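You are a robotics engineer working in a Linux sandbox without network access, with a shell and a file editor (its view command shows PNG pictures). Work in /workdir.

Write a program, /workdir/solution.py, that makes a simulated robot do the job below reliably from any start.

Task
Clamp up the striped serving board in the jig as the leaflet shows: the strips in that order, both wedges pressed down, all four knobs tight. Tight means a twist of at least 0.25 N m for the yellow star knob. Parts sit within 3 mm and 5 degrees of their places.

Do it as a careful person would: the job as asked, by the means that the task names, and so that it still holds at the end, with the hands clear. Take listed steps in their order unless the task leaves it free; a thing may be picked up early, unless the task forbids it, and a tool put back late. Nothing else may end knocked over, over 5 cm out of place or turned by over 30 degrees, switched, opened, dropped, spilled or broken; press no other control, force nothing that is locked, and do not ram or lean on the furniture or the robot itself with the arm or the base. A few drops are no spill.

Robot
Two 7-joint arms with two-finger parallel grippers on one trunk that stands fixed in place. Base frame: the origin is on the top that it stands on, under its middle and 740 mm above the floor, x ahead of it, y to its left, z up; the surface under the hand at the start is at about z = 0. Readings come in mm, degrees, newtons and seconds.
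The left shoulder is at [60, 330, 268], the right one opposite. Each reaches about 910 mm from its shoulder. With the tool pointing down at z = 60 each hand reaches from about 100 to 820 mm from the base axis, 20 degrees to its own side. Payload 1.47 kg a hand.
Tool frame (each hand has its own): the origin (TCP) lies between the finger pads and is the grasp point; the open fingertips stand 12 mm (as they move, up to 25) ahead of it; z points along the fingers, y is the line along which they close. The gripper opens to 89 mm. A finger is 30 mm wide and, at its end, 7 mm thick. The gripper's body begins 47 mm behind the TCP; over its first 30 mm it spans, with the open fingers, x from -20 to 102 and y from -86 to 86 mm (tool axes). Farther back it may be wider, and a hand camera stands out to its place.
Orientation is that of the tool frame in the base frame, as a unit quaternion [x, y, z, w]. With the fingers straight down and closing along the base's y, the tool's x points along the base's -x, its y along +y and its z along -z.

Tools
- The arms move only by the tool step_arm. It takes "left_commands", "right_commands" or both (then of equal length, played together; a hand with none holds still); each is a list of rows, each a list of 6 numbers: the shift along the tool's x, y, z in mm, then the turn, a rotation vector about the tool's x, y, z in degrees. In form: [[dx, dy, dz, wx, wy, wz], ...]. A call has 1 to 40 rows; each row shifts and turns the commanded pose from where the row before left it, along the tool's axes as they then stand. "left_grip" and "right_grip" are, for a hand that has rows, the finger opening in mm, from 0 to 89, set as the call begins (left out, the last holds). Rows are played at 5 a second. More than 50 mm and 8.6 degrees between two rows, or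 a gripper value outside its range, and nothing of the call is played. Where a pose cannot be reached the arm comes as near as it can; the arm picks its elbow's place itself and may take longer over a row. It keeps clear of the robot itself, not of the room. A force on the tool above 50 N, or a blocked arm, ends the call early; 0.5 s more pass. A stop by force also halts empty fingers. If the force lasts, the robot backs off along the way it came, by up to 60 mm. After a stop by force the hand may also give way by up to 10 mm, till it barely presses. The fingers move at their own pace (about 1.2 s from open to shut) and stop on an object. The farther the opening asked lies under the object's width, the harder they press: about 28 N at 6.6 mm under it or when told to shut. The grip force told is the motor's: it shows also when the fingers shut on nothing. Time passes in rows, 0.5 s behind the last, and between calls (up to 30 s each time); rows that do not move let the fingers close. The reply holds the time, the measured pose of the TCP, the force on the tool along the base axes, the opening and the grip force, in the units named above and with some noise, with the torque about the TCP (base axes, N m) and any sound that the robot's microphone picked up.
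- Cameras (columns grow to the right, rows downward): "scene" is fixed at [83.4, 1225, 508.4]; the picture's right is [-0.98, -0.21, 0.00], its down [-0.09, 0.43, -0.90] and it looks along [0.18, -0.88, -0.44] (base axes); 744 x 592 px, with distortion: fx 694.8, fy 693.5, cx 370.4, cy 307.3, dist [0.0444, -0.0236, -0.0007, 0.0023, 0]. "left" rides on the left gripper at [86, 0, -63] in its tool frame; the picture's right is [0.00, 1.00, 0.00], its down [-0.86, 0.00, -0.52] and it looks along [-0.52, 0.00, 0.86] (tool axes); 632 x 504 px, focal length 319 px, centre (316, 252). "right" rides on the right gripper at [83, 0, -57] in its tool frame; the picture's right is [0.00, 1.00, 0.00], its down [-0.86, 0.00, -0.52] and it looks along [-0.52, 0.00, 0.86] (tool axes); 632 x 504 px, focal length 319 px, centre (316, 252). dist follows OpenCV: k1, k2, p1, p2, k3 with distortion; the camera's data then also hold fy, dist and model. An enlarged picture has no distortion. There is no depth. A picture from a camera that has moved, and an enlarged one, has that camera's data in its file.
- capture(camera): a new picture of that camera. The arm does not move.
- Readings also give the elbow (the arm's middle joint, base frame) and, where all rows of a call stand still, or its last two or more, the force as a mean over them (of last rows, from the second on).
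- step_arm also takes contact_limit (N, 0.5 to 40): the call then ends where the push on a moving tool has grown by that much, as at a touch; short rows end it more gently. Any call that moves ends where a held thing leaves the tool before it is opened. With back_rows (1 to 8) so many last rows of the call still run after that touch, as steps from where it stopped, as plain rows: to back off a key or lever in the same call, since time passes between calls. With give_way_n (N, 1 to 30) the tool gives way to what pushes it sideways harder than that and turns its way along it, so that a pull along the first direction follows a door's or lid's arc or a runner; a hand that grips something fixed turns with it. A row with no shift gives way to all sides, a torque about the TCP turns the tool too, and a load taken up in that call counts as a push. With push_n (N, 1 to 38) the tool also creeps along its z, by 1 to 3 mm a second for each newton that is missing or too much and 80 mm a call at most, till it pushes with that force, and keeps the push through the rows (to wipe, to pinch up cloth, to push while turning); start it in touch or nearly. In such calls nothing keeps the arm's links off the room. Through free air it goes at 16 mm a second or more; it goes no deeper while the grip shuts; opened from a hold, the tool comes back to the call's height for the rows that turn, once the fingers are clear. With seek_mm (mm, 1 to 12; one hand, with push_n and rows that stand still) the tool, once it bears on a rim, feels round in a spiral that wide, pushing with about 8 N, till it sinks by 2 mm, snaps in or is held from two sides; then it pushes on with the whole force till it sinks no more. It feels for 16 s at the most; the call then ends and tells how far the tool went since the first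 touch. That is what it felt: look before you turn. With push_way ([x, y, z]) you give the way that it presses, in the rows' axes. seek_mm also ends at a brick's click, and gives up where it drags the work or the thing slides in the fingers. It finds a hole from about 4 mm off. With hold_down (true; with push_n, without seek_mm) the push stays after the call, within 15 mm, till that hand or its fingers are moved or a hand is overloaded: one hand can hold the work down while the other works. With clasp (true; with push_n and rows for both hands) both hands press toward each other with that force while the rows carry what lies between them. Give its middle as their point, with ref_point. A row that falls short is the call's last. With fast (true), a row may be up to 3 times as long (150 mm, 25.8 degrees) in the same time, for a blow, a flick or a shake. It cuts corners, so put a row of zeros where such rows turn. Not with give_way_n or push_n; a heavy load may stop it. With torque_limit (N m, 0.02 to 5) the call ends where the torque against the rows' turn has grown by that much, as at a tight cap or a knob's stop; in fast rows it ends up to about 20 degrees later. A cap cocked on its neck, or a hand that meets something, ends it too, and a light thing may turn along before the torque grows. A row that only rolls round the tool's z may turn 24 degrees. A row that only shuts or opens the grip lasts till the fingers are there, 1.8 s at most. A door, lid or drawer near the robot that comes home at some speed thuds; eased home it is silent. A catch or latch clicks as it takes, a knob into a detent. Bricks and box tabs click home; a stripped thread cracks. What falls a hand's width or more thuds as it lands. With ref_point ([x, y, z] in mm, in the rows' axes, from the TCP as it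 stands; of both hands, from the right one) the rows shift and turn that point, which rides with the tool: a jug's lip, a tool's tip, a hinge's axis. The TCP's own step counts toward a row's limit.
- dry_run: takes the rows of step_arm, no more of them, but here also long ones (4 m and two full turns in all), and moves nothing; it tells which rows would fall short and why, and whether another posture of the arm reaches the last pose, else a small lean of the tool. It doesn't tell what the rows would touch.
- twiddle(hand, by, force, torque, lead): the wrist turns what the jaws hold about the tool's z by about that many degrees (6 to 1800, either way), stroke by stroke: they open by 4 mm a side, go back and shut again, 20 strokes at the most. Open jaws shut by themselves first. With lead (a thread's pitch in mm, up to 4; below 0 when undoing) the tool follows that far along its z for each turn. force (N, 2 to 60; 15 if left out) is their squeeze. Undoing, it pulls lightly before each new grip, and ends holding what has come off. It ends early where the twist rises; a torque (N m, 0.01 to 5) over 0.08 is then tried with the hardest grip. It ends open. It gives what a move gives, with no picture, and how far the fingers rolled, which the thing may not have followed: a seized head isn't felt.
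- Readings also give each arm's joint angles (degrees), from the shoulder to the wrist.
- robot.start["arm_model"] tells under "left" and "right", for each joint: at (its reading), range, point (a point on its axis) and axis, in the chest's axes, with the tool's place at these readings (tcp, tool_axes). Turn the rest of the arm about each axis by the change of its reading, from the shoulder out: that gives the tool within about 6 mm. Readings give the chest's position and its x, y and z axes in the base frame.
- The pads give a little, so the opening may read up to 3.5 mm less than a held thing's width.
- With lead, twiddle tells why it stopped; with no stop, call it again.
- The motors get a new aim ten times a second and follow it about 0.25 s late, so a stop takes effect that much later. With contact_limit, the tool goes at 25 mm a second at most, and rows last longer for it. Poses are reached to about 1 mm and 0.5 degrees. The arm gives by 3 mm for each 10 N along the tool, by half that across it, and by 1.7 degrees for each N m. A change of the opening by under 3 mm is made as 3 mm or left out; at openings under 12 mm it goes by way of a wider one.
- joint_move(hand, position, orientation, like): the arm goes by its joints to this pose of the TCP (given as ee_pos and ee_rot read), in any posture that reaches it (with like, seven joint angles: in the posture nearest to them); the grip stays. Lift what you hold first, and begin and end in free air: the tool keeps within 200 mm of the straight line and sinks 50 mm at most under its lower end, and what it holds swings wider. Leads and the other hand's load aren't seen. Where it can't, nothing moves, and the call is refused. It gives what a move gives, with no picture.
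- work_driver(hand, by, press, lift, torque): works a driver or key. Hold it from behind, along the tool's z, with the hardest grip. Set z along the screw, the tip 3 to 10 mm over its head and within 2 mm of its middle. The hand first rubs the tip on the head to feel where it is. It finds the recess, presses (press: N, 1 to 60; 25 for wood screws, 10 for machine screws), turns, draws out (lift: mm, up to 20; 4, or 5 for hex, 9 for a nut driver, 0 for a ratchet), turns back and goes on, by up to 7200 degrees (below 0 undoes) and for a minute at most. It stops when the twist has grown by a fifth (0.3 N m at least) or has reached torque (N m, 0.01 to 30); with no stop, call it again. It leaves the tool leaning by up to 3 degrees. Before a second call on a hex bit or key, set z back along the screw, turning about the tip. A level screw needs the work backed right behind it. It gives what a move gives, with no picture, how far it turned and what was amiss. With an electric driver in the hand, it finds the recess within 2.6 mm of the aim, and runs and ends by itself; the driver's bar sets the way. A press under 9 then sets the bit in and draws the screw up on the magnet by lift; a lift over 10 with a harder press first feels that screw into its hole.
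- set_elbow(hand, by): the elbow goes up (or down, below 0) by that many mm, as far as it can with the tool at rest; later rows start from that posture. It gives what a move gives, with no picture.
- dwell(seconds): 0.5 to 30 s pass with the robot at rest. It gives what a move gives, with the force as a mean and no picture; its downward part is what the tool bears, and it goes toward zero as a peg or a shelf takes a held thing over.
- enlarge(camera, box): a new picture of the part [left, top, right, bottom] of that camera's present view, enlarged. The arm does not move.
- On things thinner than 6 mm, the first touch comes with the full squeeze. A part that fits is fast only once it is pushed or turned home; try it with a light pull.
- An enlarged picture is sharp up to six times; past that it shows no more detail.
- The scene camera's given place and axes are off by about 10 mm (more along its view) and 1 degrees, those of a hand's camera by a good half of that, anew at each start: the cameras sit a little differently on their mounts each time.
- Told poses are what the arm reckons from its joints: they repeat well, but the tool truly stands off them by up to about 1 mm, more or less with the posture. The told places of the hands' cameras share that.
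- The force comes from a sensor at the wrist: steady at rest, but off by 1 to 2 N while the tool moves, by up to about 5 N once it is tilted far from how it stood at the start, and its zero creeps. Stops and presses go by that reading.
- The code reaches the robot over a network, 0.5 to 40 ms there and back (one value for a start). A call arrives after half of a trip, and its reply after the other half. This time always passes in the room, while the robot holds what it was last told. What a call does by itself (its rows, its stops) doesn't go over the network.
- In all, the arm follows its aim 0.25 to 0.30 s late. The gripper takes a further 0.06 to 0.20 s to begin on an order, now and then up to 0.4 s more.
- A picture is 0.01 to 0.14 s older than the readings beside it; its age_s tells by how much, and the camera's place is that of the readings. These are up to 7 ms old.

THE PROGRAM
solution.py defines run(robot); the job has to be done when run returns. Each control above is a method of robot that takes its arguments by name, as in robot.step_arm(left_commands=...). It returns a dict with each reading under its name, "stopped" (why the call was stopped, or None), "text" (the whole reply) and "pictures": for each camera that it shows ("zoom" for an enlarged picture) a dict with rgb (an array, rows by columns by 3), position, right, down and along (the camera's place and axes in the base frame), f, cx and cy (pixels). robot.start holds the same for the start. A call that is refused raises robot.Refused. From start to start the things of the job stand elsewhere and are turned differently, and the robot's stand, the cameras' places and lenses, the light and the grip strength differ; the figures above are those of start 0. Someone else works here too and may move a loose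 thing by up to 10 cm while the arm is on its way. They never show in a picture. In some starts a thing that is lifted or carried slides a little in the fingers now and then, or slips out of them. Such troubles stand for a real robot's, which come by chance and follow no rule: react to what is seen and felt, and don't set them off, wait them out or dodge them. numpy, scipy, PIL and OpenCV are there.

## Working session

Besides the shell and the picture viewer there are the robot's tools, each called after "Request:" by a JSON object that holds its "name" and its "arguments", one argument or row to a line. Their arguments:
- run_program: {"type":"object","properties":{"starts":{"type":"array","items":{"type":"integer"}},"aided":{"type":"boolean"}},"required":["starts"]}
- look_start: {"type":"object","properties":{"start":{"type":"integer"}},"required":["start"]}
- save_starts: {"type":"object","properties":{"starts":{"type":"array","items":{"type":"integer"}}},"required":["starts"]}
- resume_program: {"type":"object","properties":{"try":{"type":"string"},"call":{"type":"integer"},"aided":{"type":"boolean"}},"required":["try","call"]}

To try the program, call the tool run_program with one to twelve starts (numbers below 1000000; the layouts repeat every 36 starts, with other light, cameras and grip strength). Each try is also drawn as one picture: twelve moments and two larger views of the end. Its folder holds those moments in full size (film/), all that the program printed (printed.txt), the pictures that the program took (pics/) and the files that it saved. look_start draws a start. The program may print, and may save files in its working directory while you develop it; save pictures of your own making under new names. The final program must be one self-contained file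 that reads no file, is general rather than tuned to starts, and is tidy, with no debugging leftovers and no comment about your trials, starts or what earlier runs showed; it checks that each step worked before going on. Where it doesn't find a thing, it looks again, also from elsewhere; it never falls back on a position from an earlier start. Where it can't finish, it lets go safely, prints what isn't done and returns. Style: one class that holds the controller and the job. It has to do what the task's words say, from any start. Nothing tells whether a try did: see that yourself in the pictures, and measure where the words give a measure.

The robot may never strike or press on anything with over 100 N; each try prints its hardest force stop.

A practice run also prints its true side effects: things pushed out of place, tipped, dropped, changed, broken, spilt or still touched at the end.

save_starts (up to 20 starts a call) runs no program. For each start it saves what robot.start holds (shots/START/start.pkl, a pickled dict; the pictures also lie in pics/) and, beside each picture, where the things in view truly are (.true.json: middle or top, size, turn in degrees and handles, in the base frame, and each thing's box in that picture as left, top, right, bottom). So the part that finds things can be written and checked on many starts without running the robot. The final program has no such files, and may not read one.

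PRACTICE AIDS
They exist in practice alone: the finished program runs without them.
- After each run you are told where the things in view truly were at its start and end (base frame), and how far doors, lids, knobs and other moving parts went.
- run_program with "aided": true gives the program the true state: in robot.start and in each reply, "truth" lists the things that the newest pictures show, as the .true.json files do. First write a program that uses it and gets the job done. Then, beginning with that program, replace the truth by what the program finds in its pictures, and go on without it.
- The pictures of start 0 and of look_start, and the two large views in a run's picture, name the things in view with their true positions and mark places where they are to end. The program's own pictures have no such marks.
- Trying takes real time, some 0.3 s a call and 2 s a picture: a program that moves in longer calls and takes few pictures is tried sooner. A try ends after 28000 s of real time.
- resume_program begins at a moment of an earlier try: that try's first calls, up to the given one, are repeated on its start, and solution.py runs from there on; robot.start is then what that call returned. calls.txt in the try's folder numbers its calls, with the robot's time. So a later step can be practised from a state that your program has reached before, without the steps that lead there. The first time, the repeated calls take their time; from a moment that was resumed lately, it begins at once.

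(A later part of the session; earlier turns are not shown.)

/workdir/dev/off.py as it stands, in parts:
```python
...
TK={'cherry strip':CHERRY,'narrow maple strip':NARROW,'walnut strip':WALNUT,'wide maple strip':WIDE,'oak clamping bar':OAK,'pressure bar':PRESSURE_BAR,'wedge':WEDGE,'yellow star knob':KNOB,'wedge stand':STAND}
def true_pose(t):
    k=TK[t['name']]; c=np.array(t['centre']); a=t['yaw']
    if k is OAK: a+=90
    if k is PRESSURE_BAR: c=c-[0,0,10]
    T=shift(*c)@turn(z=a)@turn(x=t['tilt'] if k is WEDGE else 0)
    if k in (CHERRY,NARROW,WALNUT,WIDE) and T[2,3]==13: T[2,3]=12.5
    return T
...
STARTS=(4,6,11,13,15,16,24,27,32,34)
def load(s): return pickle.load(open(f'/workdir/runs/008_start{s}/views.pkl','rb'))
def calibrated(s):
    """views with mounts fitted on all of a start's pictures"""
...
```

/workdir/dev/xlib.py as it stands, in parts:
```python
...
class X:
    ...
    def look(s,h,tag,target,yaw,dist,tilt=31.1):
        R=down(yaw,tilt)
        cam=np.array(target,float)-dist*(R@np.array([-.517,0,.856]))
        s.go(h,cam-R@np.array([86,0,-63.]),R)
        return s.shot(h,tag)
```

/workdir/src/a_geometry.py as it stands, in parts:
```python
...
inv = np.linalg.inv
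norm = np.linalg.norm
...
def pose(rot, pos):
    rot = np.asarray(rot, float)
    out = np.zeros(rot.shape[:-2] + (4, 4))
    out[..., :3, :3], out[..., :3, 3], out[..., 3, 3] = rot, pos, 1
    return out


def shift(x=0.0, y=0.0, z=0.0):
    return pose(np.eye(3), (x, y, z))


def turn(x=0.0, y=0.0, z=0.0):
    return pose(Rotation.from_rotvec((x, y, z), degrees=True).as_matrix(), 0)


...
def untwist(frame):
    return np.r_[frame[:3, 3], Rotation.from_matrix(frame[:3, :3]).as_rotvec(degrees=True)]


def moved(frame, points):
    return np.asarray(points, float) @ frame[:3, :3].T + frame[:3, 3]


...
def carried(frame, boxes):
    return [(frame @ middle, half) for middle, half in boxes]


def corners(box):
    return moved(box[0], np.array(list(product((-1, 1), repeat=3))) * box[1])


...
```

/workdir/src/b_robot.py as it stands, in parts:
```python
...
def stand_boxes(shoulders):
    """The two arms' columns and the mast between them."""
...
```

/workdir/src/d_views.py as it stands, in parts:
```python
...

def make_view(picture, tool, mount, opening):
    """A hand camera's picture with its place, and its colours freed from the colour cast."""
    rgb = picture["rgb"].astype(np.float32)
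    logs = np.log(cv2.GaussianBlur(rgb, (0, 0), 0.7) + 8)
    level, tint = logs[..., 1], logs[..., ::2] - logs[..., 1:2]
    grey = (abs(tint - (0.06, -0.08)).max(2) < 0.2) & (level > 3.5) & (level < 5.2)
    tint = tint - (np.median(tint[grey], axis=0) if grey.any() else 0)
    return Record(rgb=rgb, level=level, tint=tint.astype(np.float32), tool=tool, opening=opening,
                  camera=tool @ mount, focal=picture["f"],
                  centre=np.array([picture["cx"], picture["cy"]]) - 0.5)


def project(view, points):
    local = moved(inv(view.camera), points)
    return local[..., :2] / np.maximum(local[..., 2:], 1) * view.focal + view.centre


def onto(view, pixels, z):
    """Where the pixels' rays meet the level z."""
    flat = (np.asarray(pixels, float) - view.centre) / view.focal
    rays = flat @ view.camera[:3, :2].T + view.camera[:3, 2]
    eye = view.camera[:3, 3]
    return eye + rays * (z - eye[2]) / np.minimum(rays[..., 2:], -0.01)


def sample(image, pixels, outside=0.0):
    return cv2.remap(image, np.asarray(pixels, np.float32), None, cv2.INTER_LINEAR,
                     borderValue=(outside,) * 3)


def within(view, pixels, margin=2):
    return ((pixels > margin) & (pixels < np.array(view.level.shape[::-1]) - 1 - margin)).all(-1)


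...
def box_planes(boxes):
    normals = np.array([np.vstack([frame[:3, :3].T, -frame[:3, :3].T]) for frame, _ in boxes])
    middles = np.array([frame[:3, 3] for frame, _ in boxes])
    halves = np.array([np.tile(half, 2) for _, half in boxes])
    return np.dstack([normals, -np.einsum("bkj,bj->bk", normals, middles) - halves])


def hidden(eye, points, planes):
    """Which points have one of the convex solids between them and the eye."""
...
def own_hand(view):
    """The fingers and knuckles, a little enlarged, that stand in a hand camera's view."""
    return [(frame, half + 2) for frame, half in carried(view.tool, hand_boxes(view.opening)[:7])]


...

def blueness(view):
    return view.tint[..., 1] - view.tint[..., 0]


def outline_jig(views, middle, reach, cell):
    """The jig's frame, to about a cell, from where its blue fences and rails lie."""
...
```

View /tmp/a.png

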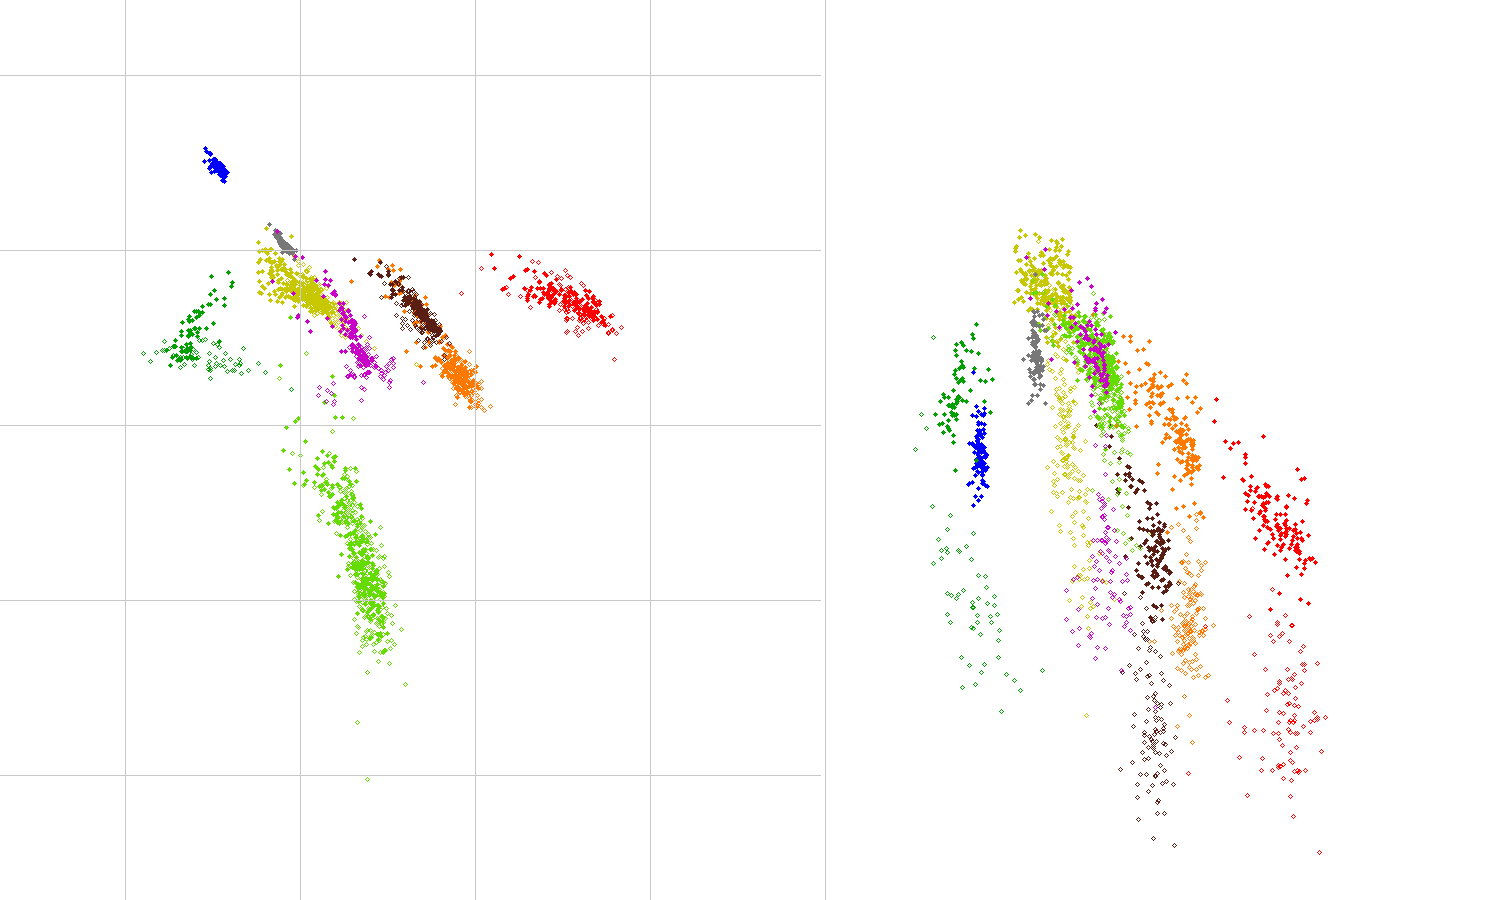

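```bash
cd /workdir; python3 - <<'E'
p='src/d_views.py'; s=open(p).read()
old=s[s.index("def make_view"):s.index("def project")]
new='''# Shades of each material: log red/green, log blue/green and log brightness, against the table's.
PALETTE = {
    "cherry": [(0.45, -0.34, 0.5), (0.46, -0.37, -0.3), (0.30, -0.14, 0.7)],
    "walnut": [(0.35, -0.19, 0.0), (0.34, -0.20, -0.7), (0.24, -0.09, 0.2)],
    "maple": [(0.02, -0.13, 1.05), (0.06, -0.16, 0.5), (0.07, -0.18, 0.0), (-0.07, -0.08, 1.15)],
    "oak": [(0.16, -0.27, 0.8), (0.19, -0.34, -0.1), (0.11, -0.14, 0.9)],
    "green": [(-0.31, -0.27, 0.6), (-0.27, -0.31, -0.2), (-0.24, -0.12, 0.7)],
    "red": [(0.76, -0.14, 0.1), (0.79, -0.17, -0.7), (0.58, -0.07, 0.3)],
    "yellow": [(0.18, -0.90, 0.7), (0.2, -0.85, 0.0), (0.08, -0.58, 0.9)],
    "ground": [(0, 0, -0.8), (0, 0, -0.2), (0, 0, 0.3), (-0.05, 0.01, 0.8), (-0.06, 0.05, 1.2),
               (-0.23, 0.24, 0.4), (-0.2, 0.22, -0.4)]}
FAMILIES = (("cherry", "walnut"), ("maple", "oak"), ("green",), ("red",), ("yellow",))


def make_view(picture, tool, mount, opening):
    """A hand camera's picture with its place, and how like each material its pixels look."""
    rgb = np.asarray(picture["rgb"], np.uint8)
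    logs = np.log(cv2.GaussianBlur(rgb.astype(np.float32), (0, 0), 0.8) + 8)
    shade = np.dstack([logs[..., ::2] - logs[..., 1:2], logs[..., 1]])
    upper = shade[:2 * len(shade) // 3:4, ::4].reshape(-1, 3)
    grey = upper[(abs(upper - (0.06, -0.08, 4.35)) < (0.2, 0.2, 0.9)).all(1)]
    if len(grey):
        grey = grey[grey[:, 2] <= np.percentile(grey[:, 2], 70)]
    shade -= np.median(grey, axis=0) if len(grey) else np.float32((0.06, -0.08, 4.35))
    red, blue, level = (np.ascontiguousarray(plane) for plane in shade.transpose(2, 0, 1))
    apart = {colour: np.min([(red - r) ** 2 + (blue - b) ** 2 + ((level - l) / 7) ** 2
                             for r, b, l in shades], 0) for colour, shades in PALETTE.items()}
    odds = {colour: 1 / (square + 0.002) ** 3 for colour, square in apart.items()}
    total = sum(odds.values()) / 255
    like = {family: sum(odds[colour] for colour in family) for family in FAMILIES}
    like = {key: (value / total).astype(np.uint8) for key, value in {**like, **odds}.items()}
    return Record(rgb=rgb, like=like, blue=blue - red, tool=tool, opening=opening,
                  camera=tool @ mount, focal=picture["f"],
                  centre=np.array([picture["cx"], picture["cy"]]) - 0.5)


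'''
s=s.replace(old,new)
s=s.replace('''def blueness(view):
    return view.tint[..., 1] - view.tint[..., 0]


''','').replace("blueness(view)","view.blue").replace("view.level.shape","view.blue.shape")
s=s.replace('''def sample(image, pixels, outside=0.0):
    return cv2.remap(image, np.asarray(pixels, np.float32), None, cv2.INTER_LINEAR,
                     borderValue=(outside,) * 3)
''','''def sample(image, pixels):
    """The image at a table of pixel positions."""
    return cv2.remap(image, np.float32(pixels), None, cv2.INTER_LINEAR).astype(np.float32)
''')
open(p,'w').write(s)
E
cat > /tmp/l.py <<'E'
exec(open('/workdir/dev/off.py').read())
col=dict(cherry=(0,120,255),walnut=(20,30,130),maple=(200,255,255),oak=(200,0,200),green=(0,200,0),red=(0,0,255),yellow=(0,220,220),ground=(0,0,0))
rows=[]
for s,i in ((24,1),(27,1),(32,0),(11,8)):
    vs,jig,th=calibrated(s); v=vs[i]
    im=sum(v.like[c][...,None]/255*np.array(col[c]) for c in col).astype(np.uint8)
    rows.append(np.hstack([v.rgb[...,::-1],im]))
V=load(4); t=time.time(); make_view(V[0]['pic'],np.eye(4),np.eye(4),80); print(time.time()-t)
cv2.imwrite('/tmp/a.jpg',np.vstack(rows))
E
python3 /tmp/l.py
```

```text
0.02506542205810547
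```

View /tmp/a.jpg

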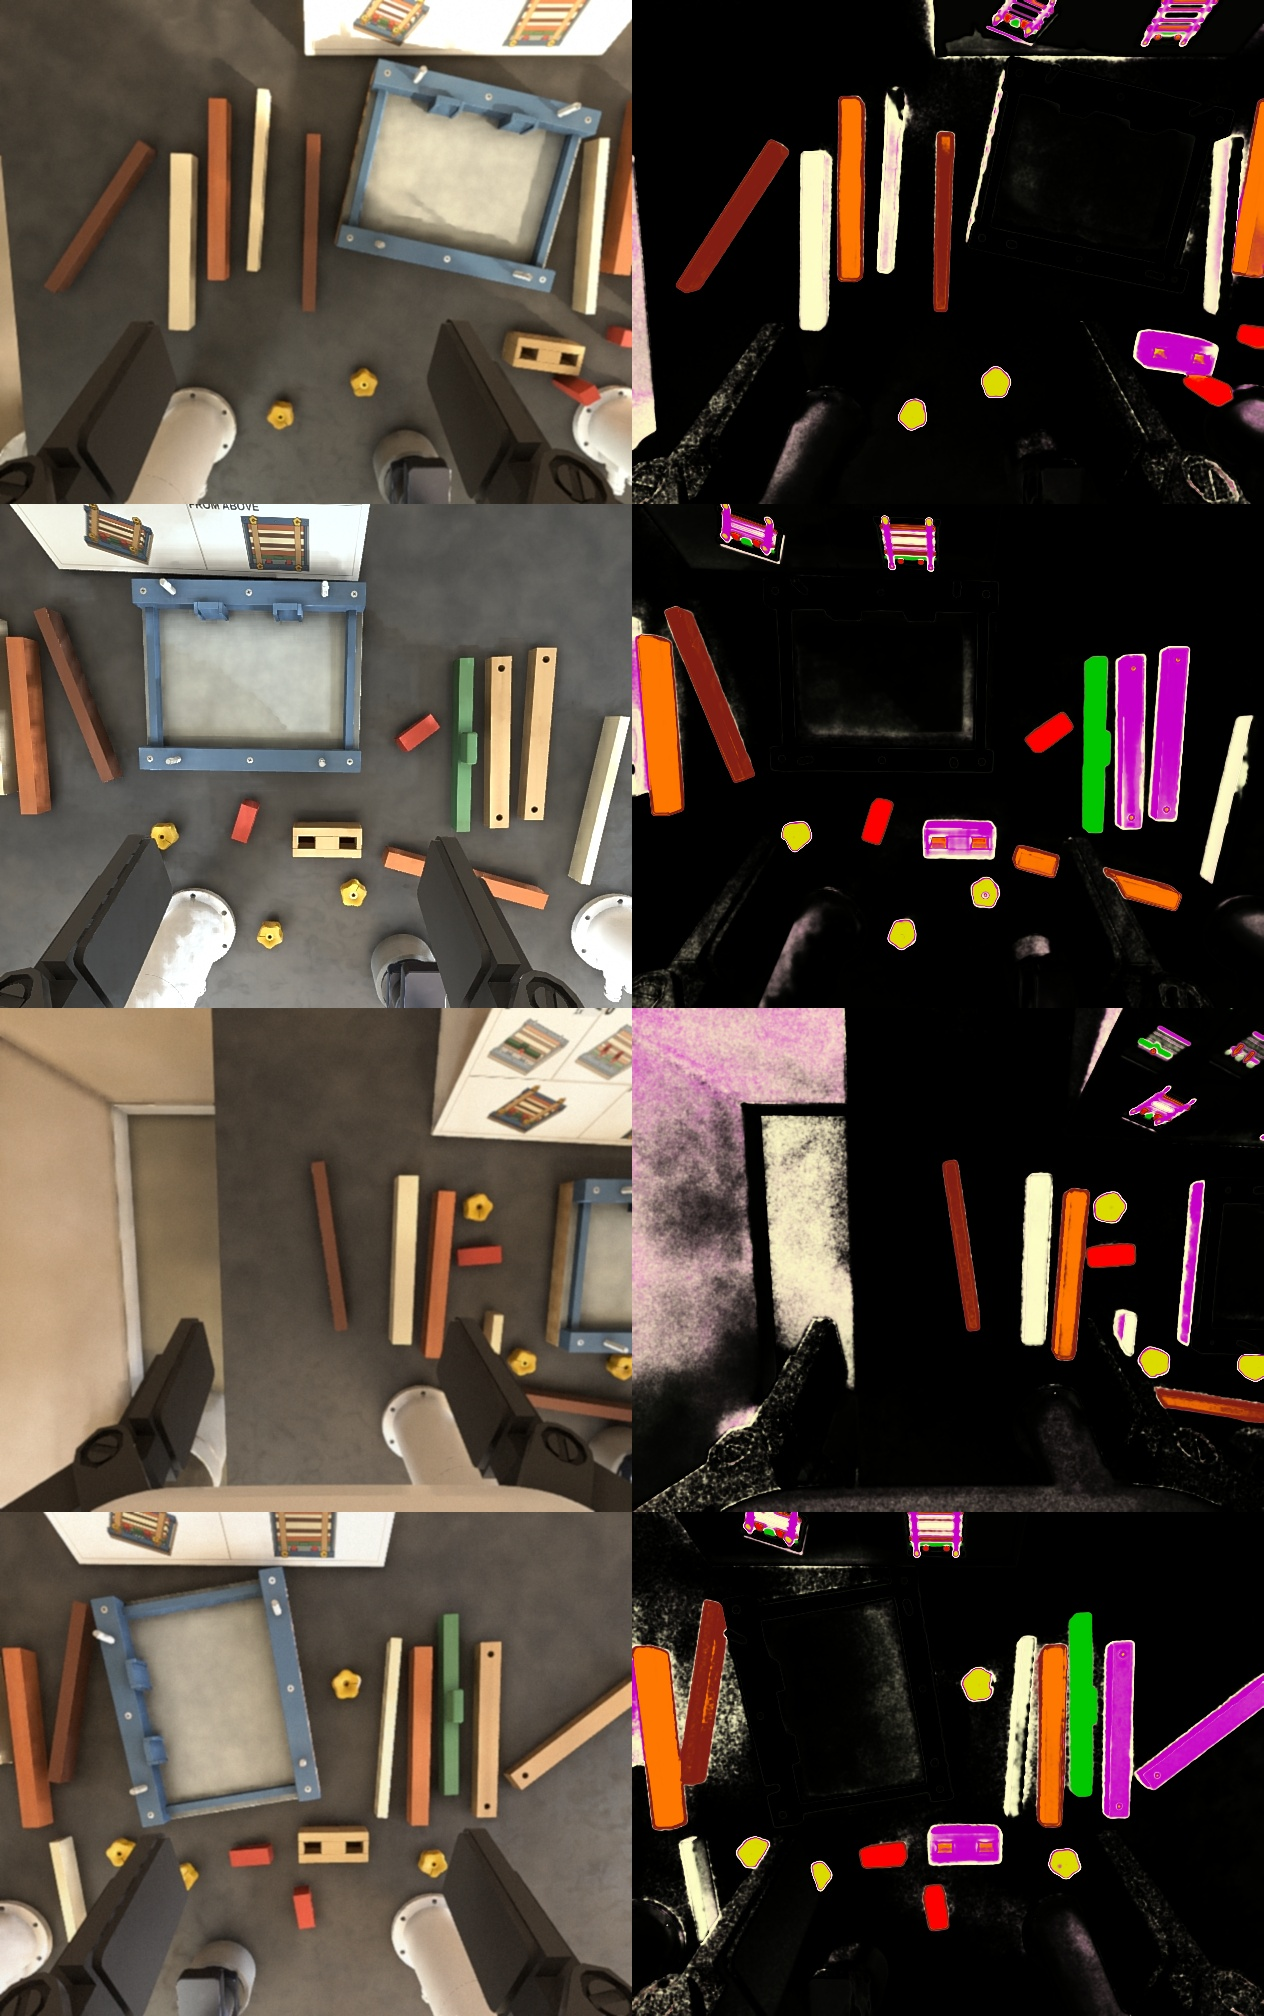

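```bash
cd /workdir; python3 - <<'E'
p='src/d_views.py'; s=open(p).read()
s=s.replace('''               (-0.23, 0.24, 0.4), (-0.2, 0.22, -0.4)]}''','''               (0.04, -0.06, -0.2), (-0.23, 0.24, 0.4), (-0.2, 0.22, -0.4)]}''')
s=s.replace('''    total = sum(odds.values()) / 255
''','''    odds["maple"] += odds["ground"] * 9 * (logs[..., 1] > np.log(250))
    total = sum(odds.values()) / 255
''')
open(p,'w').write(s)
E
cat > src/e_parts.py <<'E'


# ---------------------------------------------------------------- seeing the parts

LYING = (15, 15, 0.3, 0.2, 0.2, 10)


def family(kind):
    return next(group for group in FAMILIES if kind.colour in group)


def silhouette(kind, frame, view, planes):
    """The outline's points that the view shows, their outward normals, and their share of all."""
    eye = moved(inv(frame), view.camera[:3, 3])
    points, way, first, second = kind.edges.transpose(1, 0, 2)
    sight = eye - points
    rim = (first * sight).sum(1) * (second * sight).sum(1) < 0
    points, normals = points[rim], np.cross(way[rim], sight[rim])
    normals *= np.sign((normals * (first + second)[rim]).sum(1))[:, None]
    normals /= norm(normals, axis=1)[:, None] + 1e-9
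    if len(kind.planes) > 1:
        beside = points + 0.5 * normals
        outer = ~hidden(eye, 2 * beside - eye, kind.planes)
        points, normals = points[outer], normals[outer]
    points, normals = moved(frame, points), normals @ frame[:3, :3].T
    shown = within(view, project(view, points), 5)
    shown[shown] = ~hidden(view.camera[:3, 3], (points + normals)[shown], planes)
    return points[shown], normals[shown], shown.mean()


def find_edges(kind, view, points, normals, reach):
    """For each outline point: how far out the picture has the edge, how clear, and mm a pixel."""
    pixel = moved(inv(view.camera), points)[:, 2] / view.focal
    span = np.maximum(reach, 3 * pixel)
    steps = np.linspace(-1.5, 1.5, 49)
    pixels = project(view, points[:, None] + (steps * span[:, None])[..., None] * normals[:, None])
    like = np.cumsum(sample(view.like[family(kind)], pixels), 1) / 255
    rgb = sample(view.rgb, pixels)
    drop = (like[:, 7:-9] - like[:, :-16] - like[:, 15:-1] + like[:, 8:-8]) / 7
    change = norm(rgb[:, 10:-6] - rgb[:, 6:-10], axis=2) / (rgb[:, 8:-8].mean(2) + 60)
    strength = np.maximum(drop, 0) * change * np.exp(-steps[8:-8] ** 2 / 2)
    best = strength.argmax(1)
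    weight = np.maximum(strength - 0.7 * strength.max(1, keepdims=True), 0) + 1e-12
    weight *= abs(np.arange(33) - best[:, None]) <= 4
    offset = (weight @ steps[8:-8]) / weight.sum(1) * span
    return offset, np.clip(4 * drop[np.arange(len(best)), best] - 0.6, 0, 1), pixel


def fit_part(kind, frame, views, covers, reach, play=LYING, axes=np.eye(3)):
    """Draws a part's outline onto the edges in the views; play is how far it may be off."""
    planes = [box_planes(own_hand(view) + covers) for view in views]
    total, stiffness = np.zeros(6), 1 / np.array(play, float) ** 2
    for span in [s for s in (14, 9, 6, 4, 2.5) if s <= reach] + [1.5, 1.5]:
        rows = []
        for view, screen in zip(views, planes):
            points, normals, share = silhouette(kind, frame, view, screen)
            if len(points) > 3:
                lever = np.radians(np.cross(points - frame[:3, 3], normals))
                rows.append((np.c_[normals @ axes, lever @ axes],
                             *find_edges(kind, view, points, normals, span)))
        if not rows:
            return Record(kind=kind, frame=frame, score=0.0, miss=9.0)
        slopes, offset, clear, pixel = (np.concatenate(column) for column in zip(*rows))
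        step = np.zeros(6)
        for width in (1, 0.4, 0.2):
            left = offset - slopes @ step
            weight = clear / (1 + (left / np.maximum(width * span, 0.7 * pixel)) ** 2) / pixel ** 2
            step = np.linalg.solve(slopes.T * weight @ slopes + np.diag(stiffness),
                                   slopes.T * weight @ offset - stiffness * total)
        total += step
        frame = shift(*frame[:3, 3] + axes @ step[:3]) @ turn(*axes @ step[3:]) @ pose(frame[:3, :3], 0)
    left = (offset - slopes @ step) / (pixel + 0.25)
    agree = clear * np.exp(-left ** 2 / 2)
    flat = slopes[:, np.sort(np.argsort(stiffness[:3])[:2])]
    support = np.linalg.eigvals(np.linalg.solve(flat.T @ flat + np.eye(2), flat.T * agree @ flat))
    return Record(kind=kind, frame=frame, score=float(np.sqrt(support.real.min() * agree.mean())),
                  miss=float(np.mean(1 - agree)))


def face_pixels(kind, frame, view, covers):
    """Pixels a little inside a part's outline."""
    points, normals, _ = silhouette(kind, frame, view, box_planes(own_hand(view) + covers))
    return project(view, points - 5 * normals)


def resemblance(kind, frame, views, covers):
    """How well a part's inside matches its kind, 0 to 1: its shade, and holes in oak bars only."""
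    shades, holes = [], []
    for view in views:
        pixels = face_pixels(kind, frame, view, covers)[None]
        if pixels.size:
            shades.append(sample(view.like[kind.colour], pixels).mean() / 255)
        if kind in (OAK, WIDE) and abs(frame[2, 2]) > 0.8:
            top = np.sign(frame[2, 2]) * kind.size[2] / 2
            for end in (-1, 1):
                spots = moved(frame, [(end * x, 0, top) for x in (108, 96, 119)])
                pixels = project(view, spots)
                if within(view, pixels).all() and not hidden(
                        view.camera[:3, 3], spots, box_planes(own_hand(view) + covers)).any():
                    hole, *wood = sample(view.rgb, pixels[None])[0].mean(1)
                    holes.append((hole < 0.75 * min(wood)) == (kind is OAK))
    return float(np.mean(holes or shades or [0]))


def blobs(view, group, covers):
    """Outlines of the patches of a colour family that no cover accounts for."""
    mask = np.uint8(view.like[group] > 127)
    for box in covers:
        if (moved(inv(view.camera), corners(box))[:, 2] > 10).all():
            hull = cv2.convexHull(np.int32(project(view, corners((box[0], box[1] + 2))).round()))
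            cv2.fillConvexPoly(mask, hull, 0)
    mask = cv2.morphologyEx(mask, cv2.MORPH_OPEN, np.ones((5, 5), np.uint8))
    return [line[:, 0] for line in cv2.findContours(mask, cv2.RETR_EXTERNAL, cv2.CHAIN_APPROX_NONE)[0]]


def guesses(kind, view, outline, ground):
    """Frames in which a part of this kind, lying at the ground's level, could make the outline."""
    frames = []
    for rest in kind.rests:
        size = np.ptp(moved(rest, kind.points), axis=0)
        spots = onto(view, outline, ground + size[2] / 2)
        middle, sides, yaw = cv2.minAreaRect(np.float32(spots[:, :2]))
        if not 0.55 * size[:2].max() < max(sides) < 2.3 * size[:2].max() or min(sides) < 8:
            continue
        for quarter in range(4):
            spare = (np.roll(sides, quarter) - size[:2]) / 2
            turned = shift(*middle, ground) @ turn(z=yaw + 90 * quarter)
            if size.max() < 100:
                frames.append(turned @ rest)
            elif (sides[0] > sides[1]) == (quarter % 2 == 0):
                ways = [(-s, s) if abs(s) > limit else (0,) for s, limit in zip(spare, (10, 14))]
                frames += [turned @ shift(x, y) @ rest for x, y in product(*ways)]
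    unlike = []
    for frame in frames:
        if all(abs(frame - other @ twin).max() > 0.1 for other in unlike for twin in kind.twins):
            unlike.append(frame)
    return unlike


def best_fit(choices, views, covers, reach):
    """The best of several (kind, frame) guesses after fitting; usual rests are a little favoured."""
    fits = [fit_part(kind, frame, views, covers, reach) for kind, frame in choices]
    for fit in fits:
        fit.rank = fit.score
        if fit.score > 0.3:
            usual = abs((fit.frame[2, :3] * fit.kind.rests[0][2, :3]).sum()) > 0.995
            fit.rank += 0.25 * resemblance(fit.kind, fit.frame, views, covers) + 0.05 * usual
    return max(fits, key=lambda fit: fit.rank, default=None)
E
cat > dev/t_det.py <<'E'
exec(open('/workdir/dev/off.py').read())
import sys
SH=[(60,330,268),(60,-330,268)]
def detect(v,jig):
    fixed=carried(jig,JIG)+stand_boxes(SH); found=[]
    for group in FAMILIES:
        for rnd in range(2):
            new=0
            for line in blobs(v,group,fixed+[b for f in found for b in carried(f.frame,f.kind.boxes)]):
                c=onto(v,line,10).mean(0)
                if not(-85<c[0]<640 and abs(c[1]-jig[1,3])<680): continue
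                cov=fixed+[b for f in found for b in carried(f.frame,f.kind.boxes)]
                ch=[(k,g) for k in KINDS if k.colour in group for g in guesses(k,v,line,0)]
                f=best_fit(ch,[v],cov,14)
                if f and f.score>.3: found.append(f); f.n=len(ch); new+=1
            if not new: break
    return found
def err(f,T):
    e=[untwist(inv(T)@f.frame@tw) for tw in f.kind.twins]
    return min(e,key=lambda e:norm(e[3:]))
R=[]
for s in map(int,sys.argv[1:]) if sys.argv[1:] else STARTS:
    vs,jig,th=calibrated(s); parts=[(TK[t['name']],true_pose(t)) for t in th if t['name'] in TK]; hit=np.zeros(len(parts),int)
    t0=time.time()
    for i,v in enumerate(vs):
        for f in detect(v,jig):
            j=np.argmin([norm(T[:3,3]-f.frame[:3,3]) for k,T in parts]); k,T=parts[j]; e=err(f,T)
            ok=k is f.kind and norm(e[:3])<4 and (norm(e[3:])<4 or k is KNOB and norm(e[3:5])<4)
            R.append((s,i,f.kind.name,k.name,f.score,ok,e,norm(v.camera[:3,3]-T[:3,3])))
            if ok and f.score>.5: hit[j]+=1
            if not ok and f.score>.5: print(s,i,v.tag,f.kind.name,'|',k.name,'%.2f'%f.score,e.round(),f.frame[:3,3].round())
    print(s,'time/view %.2f'%((time.time()-t0)/len(vs)),'missed',[(k.name,T[:2,3]) for (k,T),h in zip(parts,hit) if not h])
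pickle.dump(R,open('/tmp/R.pkl','wb'))
for k in KINDS:
    a=[r for r in R if r[2]==k.name]; g=[r for r in a if r[5]]
    if g: print(k.name,len(g),len(a)-len(g),'score',np.percentile([r[4] for r in g],[5,25,50,90]),'rms',np.sqrt(np.mean([r[6]**2 for r in g],0)))
E
python3 dev/t_det.py 4 24
```

```text
4 0 s cherry strip | cherry strip 0.74 [  1.  -0.  -0. -90.  -0.   0.] [214. 582.  12.]
4 0 s wedge stand | wedge 0.95 [ 43.  -6. 100. -81. -16. -18.] [209. 124.  15.]
4 0 s wedge | wedge 0.90 [  -0.    4.    0.   -1.   12. -180.] [133.  47.  11.]
4 1 s cherry strip | cherry strip 0.76 [ -0.   0.  -0. -90.   0.  -0.] [430.  -6.  12.]
4 1 s wedge stand | wedge 0.86 [ 44.  -6. 101. -81. -15. -18.] [210. 125.  15.]
4 1 s wedge | wedge 0.93 [  1.   4.   1.  -1. -13. 180.] [133.  48.  12.]
4 2 j wedge stand | wedge 0.93 [ 44.  -6. 101. -81. -16. -18.] [210. 125.  15.]
4 2 j wedge stand | narrow maple strip 0.50 [ 76. -18.   2.  -0.   0.   0.] [361. 466.  15.]
4 3 j wedge stand | knob 0.87 [ 50.  91.   4.   0.  -0. -56.] [238. 155.  15.]
4 4 j wedge stand | wedge 0.78 [ 43.  -6. 100. -81. -16. -18.] [210. 125.  15.]
4 4 j wedge | wedge 0.90 [ -0.   4.   1.  -1. -13. 180.] [133.  47.  12.]
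4 5 j wedge stand | wedge 0.95 [ 44.  -6. 101. -81. -16. -18.] [210. 125.  15.]
4 6 n wedge stand | wedge 0.70 [ 44.  -6. 100. -81. -16. -18.] [209. 125.  15.]
4 6 n wedge | wedge 0.91 [  0.   0.  -0.  -0. 177.  25.] [133.  47.   7.]
4 8 s wedge stand | wedge 0.70 [ 46.  -6. 101. -81. -15. -17.] [210. 127.  15.]
4 8 s wedge | wedge 0.75 [  16.    6.  -13. -111.    9. -135.] [114.  57.  12.]
4 9 j wedge stand | wedge 0.94 [ 43.  -6.  99. -81. -16. -19.] [209. 124.  15.]
4 9 j knob | knob 0.90 [  1.  -6.   0.  -3. 180.  -0.] [181. 246.  11.]
4 10 j wedge stand | wedge 0.89 [ 44.  -6. 101. -81. -16. -18.] [210. 125.  15.]
4 11 j wedge stand | wedge 0.51 [ 27.  -1.  63. -71.  48.  56.] [181.  96.  15.]
4 11 j wedge | wedge 0.87 [ -0.   5.   0.  -3. -13. 179.] [133.  47.  12.]
4 12 j wedge stand | wedge 0.85 [ 43.  -6. 100. -81. -16. -18.] [210. 125.  15.]
4 12 j wedge | wedge 0.88 [  -1.   20.   22.    1. -135.  118.] [151.  53.  30.]
4 13 n wedge stand | wedge 0.90 [ 43.  -6. 100. -81. -15. -18.] [210. 124.  15.]
4 time/view 1.01 missed []
24 0 s knob | knob 0.67 [84. 93.  0. -0.  0.  8.] [135.  69.  11.]
24 1 s wedge stand | wedge 0.66 [  8. -57. -15.  -0.   0. -40.] [ 182. -200.   15.]
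24 1 s wedge | wedge 0.67 [ -0.   7.  -0. 180.  -7.  -0.] [ 134. -242.   30.]
24 1 s knob | knob 0.63 [84. 95.  0.  0.  0. 14.] [134.  70.  11.]
24 2 j wedge stand | wedge 0.83 [  9. -58. -15.  -0.   0. -41.] [ 183. -199.   15.]
24 3 j walnut strip | cherry strip 0.53 [ 0. -3. -0. -0.  0. -0.] [421. 277.  12.]
24 3 j wedge stand | wedge 0.68 [  7. -58. -15.  -0.  -0. -41.] [ 184. -200.   15.]
24 3 j knob | knob 0.75 [84. 93.  0.  0. -0. 19.] [135.  69.  11.]
24 4 j knob | knob 0.75 [84. 93.  0.  0.  0. 19.] [135.  69.  11.]
24 5 j oak bar | oak bar 0.60 [  0.  -9.   5. -90.   0.  -1.] [ 425. -409.   14.]
24 5 j wedge stand | wedge 0.82 [  9. -57. -15.   0.   0. -42.] [ 182. -199.   15.]
24 5 j pressure bar | pressure bar 0.76 [  2.  -3.  -2. -90.   0.  -0.] [ 372. -363.   10.]
24 5 j wedge | wedge 0.62 [ -2.   6.   0. 171.  55.   0.] [ 135. -243.   30.]
24 6 n wedge stand | wide maple strip 0.59 [-75.   9.   3.   0.  -0.   1.] [273. 348.  15.]
24 7 s wedge stand | wedge 0.69 [ 15. -57. -15.  -0.   0. -42.] [ 179. -195.   15.]
24 7 s oak bar | oak bar 0.53 [  3.   6.   5. -90.   0.  -0.] [ 421. -424.   14.]
24 7 s oak bar | oak bar 0.69 [  3.  -8.   5. -90.   0.  -0.] [ 422. -409.   14.]
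24 7 s knob | knob 0.73 [-3.  7.  5. 90. -8. -8.] [117. -52.  16.]
24 7 s knob | knob 0.63 [-2. -7.  0. -0.  0. -7.] [188. -76.  11.]
24 8 s wedge stand | wedge 0.61 [  9. -54. -15.  -0.  -0. -40.] [ 180. -200.   15.]
24 8 s oak bar | oak bar 0.67 [ -0.   1.   5. -90.   1.  -1.] [ 275. -537.   14.]
24 8 s wide maple strip | wide maple strip 0.71 [-4. -3.  0.  0. -0. -1.] [344. 332.  13.]
24 8 s wide maple strip | oak bar 0.85 [ 2.  0.  3.  0. -0. -0.] [ 421. -418.   12.]
24 8 s wedge | wedge 0.75 [-0.  4.  0.  0.  0. 96.] [ 136. -240.   30.]
24 8 s knob | knob 0.70 [-5.  0.  0.  0.  0. -1.] [120. -59.  11.]
24 9 j cherry strip | cherry strip 0.72 [-4. -3.  0. -0.  0. -0.] [416. 277.  13.]
24 9 j wedge stand | oak bar 0.62 [-65.   9.   6.  -0.  -0.  -0.] [ 488. -433.   15.]
24 9 j knob | knob 0.71 [81. 94.  0.  0.  0. 21.] [132.  68.  11.]
24 10 j cherry strip | cherry strip 0.69 [-5. -2.  0.  0.  0.  1.] [ 423. -313.   13.]
24 10 j wedge stand | wedge 0.69 [  8. -53. -15.   0.   0. -41.] [ 178. -202.   15.]
24 10 j oak bar | narrow maple strip 0.68 [ -2.  -4.   1. -90.   1.  -1.] [432. 221.  14.]
24 10 j wedge | wedge 0.87 [ 3.  1. -4. -0. -0. -0.] [ 199. -346.    7.]
24 10 j wedge | wedge 0.59 [-2. 14.  0.  0.  0.  1.] [ 128. -247.   30.]
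24 10 j knob | knob 0.60 [-7.  2.  0.  0.  0.  2.] [117. -58.  11.]
24 11 j cherry strip | cherry strip 0.56 [-5. -2.  0.  0.  0.  1.] [ 423. -314.   13.]
24 11 j wedge stand | wedge 0.72 [  9. -54. -15.   0.   0. -41.] [ 179. -201.   15.]
24 11 j wedge | wedge 0.55 [ -1.  19.  28. -81. -16. -18.] [ 208. -318.   30.]
24 11 j knob | knob 0.66 [   6.   -3.   -0.   87. -157.   -0.] [188. -85.  11.]
24 12 j walnut strip | walnut strip 0.66 [ 2.  7. -0. -0. -0.  0.] [378. 447.  12.]
24 12 j oak bar | narrow maple strip 0.81 [ -1.  -6.   1. -90.   0.  -0.] [432. 218.  14.]
24 12 j knob | knob 0.87 [ 4. -2.  0. -0.  0.  1.] [ 82. 194.  11.]
24 12 j knob | knob 0.84 [81. 94.  0.  0.  0. 19.] [132.  68.  11.]
24 12 j knob | knob 0.54 [ 4. -5.  0. -0. -0. -1.] [188. -82.  11.]
24 13 n wedge | wedge 0.57 [ -5.   7.  -0.   0.  -0. -19.] [ 136. -246.   30.]
24 13 n knob | knob 0.84 [ 3.  3.  0.  0. -0. -4.] [ 86. 191.  11.]
24 time/view 1.04 missed [('wedge', array([ 139., -238.]))]
cherry strip 19 5 score [0.43 0.55 0.65 0.86] rms [1.46 1.05 0.13 0.03 0.04 0.7 ]
narrow maple strip 28 0 score [0.47 0.57 0.67 0.8 ] rms [1.48 0.9  0.09 0.06 0.04 0.35]
walnut strip 23 2 score [0.69 0.87 0.91 0.94] rms [1.11 0.77 0.06 0.05 0.03 0.39]
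wide maple strip 6 4 score [0.56 0.62 0.69 0.86] rms [1.65 1.39 0.16 0.05 0.02 0.42]
oak bar 11 6 score [0.44 0.62 0.69 0.94] rms [0.89 1.26 0.1  0.03 0.02 0.4 ]
pressure bar 12 2 score [0.55 0.61 0.64 0.79] rms [1.38 1.48 0.07 0.08 0.01 0.41]
wedge 15 17 score [0.84 0.89 0.9  0.93] rms [1.09 0.29 1.3  0.02 1.08 0.15]
knob 45 21 score [0.5  0.57 0.62 0.8 ] rms [1.41 1.26 0.03 0.01 0.   5.82]solution_src:536: RuntimeWarning: invalid value encountered in sqrt
```

```bash
cd /workdir; cat >> dev/off.py <<'E'
import json
def layout(s):
    th={}
    for f in glob.glob(f'/workdir/shots/{s%36}/**/*.true.json',recursive=True):
        j=json.load(open(f)); j=j if isinstance(j,list) else j.get('things',j)
        for t in j: th[(t['name'],tuple(t['centre']))]=t
    return list(th.values())
def draw(v,fits,scale=2,covers=[]):
    im=cv2.resize(v.rgb[...,::-1],None,fx=scale,fy=scale,interpolation=cv2.INTER_CUBIC)
    for k,T in fits:
        p,n,_=silhouette(k,T,v,box_planes(own_hand(v)+covers))
        for u in (project(v,p)+.5)*scale-.5: cv2.circle(im,tuple(int(round(x*16)) for x in u),16,(255,255,0),-1,cv2.LINE_AA,4)
    return im
E
cat > /tmp/b.py <<'E'
exec(open('/workdir/dev/off.py').read())
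D={}
for s in STARTS:
    vs,jig,th=calibrated(s); th={(t['name'],tuple(t['centre'])):t for t in th+layout(s)}.values()
    parts=[(TK[t['name']],true_pose(t)) for t in th if t['name'] in TK]
    print(s,len(parts),[ (t['name'],t['tilt']) for t in th if t['tilt'] not in(0,82)])
    for v in vs:
        for i,(k,T) in enumerate(parts):
            cov=carried(jig,JIG)+[b for j,(k2,T2) in enumerate(parts) if j!=i for b in carried(T2,k2.boxes)]
            if not within(v,project(v,T[:3,3])): continue
            f=fit_part(k,T,[v],cov,6)
            p,n,sh=silhouette(k,f.frame,v,box_planes(own_hand(v)+cov))
            if sh<.9: continue
            o,c,px=find_edges(k,v,p,n,1.5)
            ends=abs(n@f.frame[:3,0])>.5
            D.setdefault(k.name,[]).append((s,px.mean(),np.median(o[~ends]),np.median(o[ends]) if ends.any() else 0,f.score,c.mean()))
for k,a in D.items():
    a=np.array(a); near=a[:,1]<1.1
    print(k,len(a),'near',np.median(a[near,1:],0),'far',np.median(a[~near,1:],0),'score',np.percentile(a[:,4],[2,10,50]))
    print('    by start',np.array([np.median(a[a[:,0]==s,2]) for s in STARTS]))
E
python3 /tmp/b.py 2>&1 | grep -v Warn
```

```text
  return _methods._mean(a, axis=axis, dtype=dtype,
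  ret = um.true_divide(
  ret = ret.dtype.type(ret / rcount)
4 16 []
6 16 []
11 16 []
13 16 []
15 16 []
16 15 []
24 15 []
27 16 []
32 15 []
34 15 []
cherry strip 58 near [1.07 0.5  0.58 0.65 0.87] far [1.45 0.98 0.95 0.63 0.88] score [0.43 0.48 0.64]
    by start [0.86 0.81 0.86 0.7  0.8  1.08 1.45 0.55 0.79 0.74]
walnut strip 60 near [1.05 0.09 0.18 0.91 0.99] far [1.44 0.25 0.28 0.91 1.  ] score [0.69 0.81 0.91]
    by start [ 0.07 -0.02  0.34  0.01  0.07  0.32  0.26  0.16  0.21  0.38]
wide maple strip 18 near [nan nan nan nan nan] far [1.45 0.79 1.1  0.6  0.84] score [0.33 0.37 0.6 ]
    by start [0.7  1.28 0.43  nan 0.69 1.04 1.1  0.58 0.72 0.52]
narrow maple strip 71 near [1.07 0.18 0.14 0.61 0.72] far [1.44 0.43 0.44 0.66 0.79] score [0.29 0.35 0.64]
    by start [ 0.2   0.03  0.04  0.11  0.54  0.55  0.78  0.65 -0.06  0.43]
wedge 93 near [ 0.92 -0.24  0.09  0.89  1.  ] far [ 1.34 -0.69 -0.03  0.86  1.  ] score [0.55 0.77 0.87]
    by start [-0.59 -0.85 -0.41 -0.73 -0.15 -0.33 -2.13 -0.63 -0.58 -0.49]
knob 195 near [0.95 1.05 1.06 0.53 0.97] far [1.45 1.07 1.05 0.61 1.  ] score [0.41 0.46 0.58]
    by start [0.93 1.03 1.12 1.23 0.98 1.04 1.27 0.94 1.29 1.05]
oak bar 43 near [nan nan nan nan nan] far [1.46 1.05 0.94 0.59 0.86] score [0.34 0.45 0.59]
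    by start [1.19 1.35 3.15 0.49 0.87 0.63 1.28 0.72 1.18 0.86]
pressure bar 18 near [nan nan nan nan nan] far [ 1.43 -0.02  0.03  0.81  0.98] score [0.65 0.7  0.81]
    by start [ 0.93  0.04  0.65  0.01 -0.37 -0.22  0.43  0.29  0.19 -0.37]
```

```bash
cd /workdir; cat > /tmp/w.py <<'E'
exec(open('/workdir/dev/off.py').read())
tiles=[]
for s in (4,24,13):
    vs,jig,th=calibrated(s)
    for t in th:
        if t['name']!='wedge': continue
        print(s,t); T=true_pose(t)
        c=sorted([v for v in vs if within(v,project(v,T[:3,3]),30) and not hidden(v.camera[:3,3],T[None,:3,3],box_planes(own_hand(v)))[0]],key=lambda v:norm(v.camera[:3,3]-T[:3,3]))[:4]
        row=[]
        for v in c:
            im=draw(v,[(WEDGE,T)],4); u=project(v,T[:3,3])*4
            row.append(cv2.getRectSubPix(im,(330,280),tuple(map(float,u))))
        while len(row)<4: row.append(np.zeros_like(row[0]))
        tiles.append(np.hstack(row))
cv2.imwrite('/tmp/a.jpg',np.vstack(tiles))
E
python3 /tmp/w.py
```

```text
4 {'name': 'wedge', 'centre': [133.0, 47.0, 7.0], 'size': [24.0, 23.0, 60.0], 'yaw': 112.0, 'tilt': 82, 'foot_top_z': [-8.0, 22.0]}
4 {'name': 'wedge', 'centre': [87.0, 180.0, 7.0], 'size': [24.0, 23.0, 60.0], 'yaw': -135.0, 'tilt': 82, 'foot_top_z': [-8.0, 22.0]}
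24 {'name': 'wedge', 'centre': [202.0, -342.0, 7.0], 'size': [24.0, 23.0, 60.0], 'yaw': 169.0, 'tilt': 82, 'foot_top_z': [-8.0, 22.0]}
24 {'name': 'wedge', 'centre': [139.0, -238.0, 30.0], 'size': [24.0, 23.0, 60.0], 'yaw': 123.0, 'tilt': 0, 'foot_top_z': [0.0, 60.0]}
13 {'name': 'wedge', 'centre': [77.0, -94.0, 7.0], 'size': [24.0, 23.0, 60.0], 'yaw': 55.0, 'tilt': 82, 'foot_top_z': [-8.0, 22.0]}
13 {'name': 'wedge', 'centre': [73.0, -175.0, 7.0], 'size': [24.0, 23.0, 60.0], 'yaw': -77.0, 'tilt': 82, 'foot_top_z': [-8.0, 22.0]}
```

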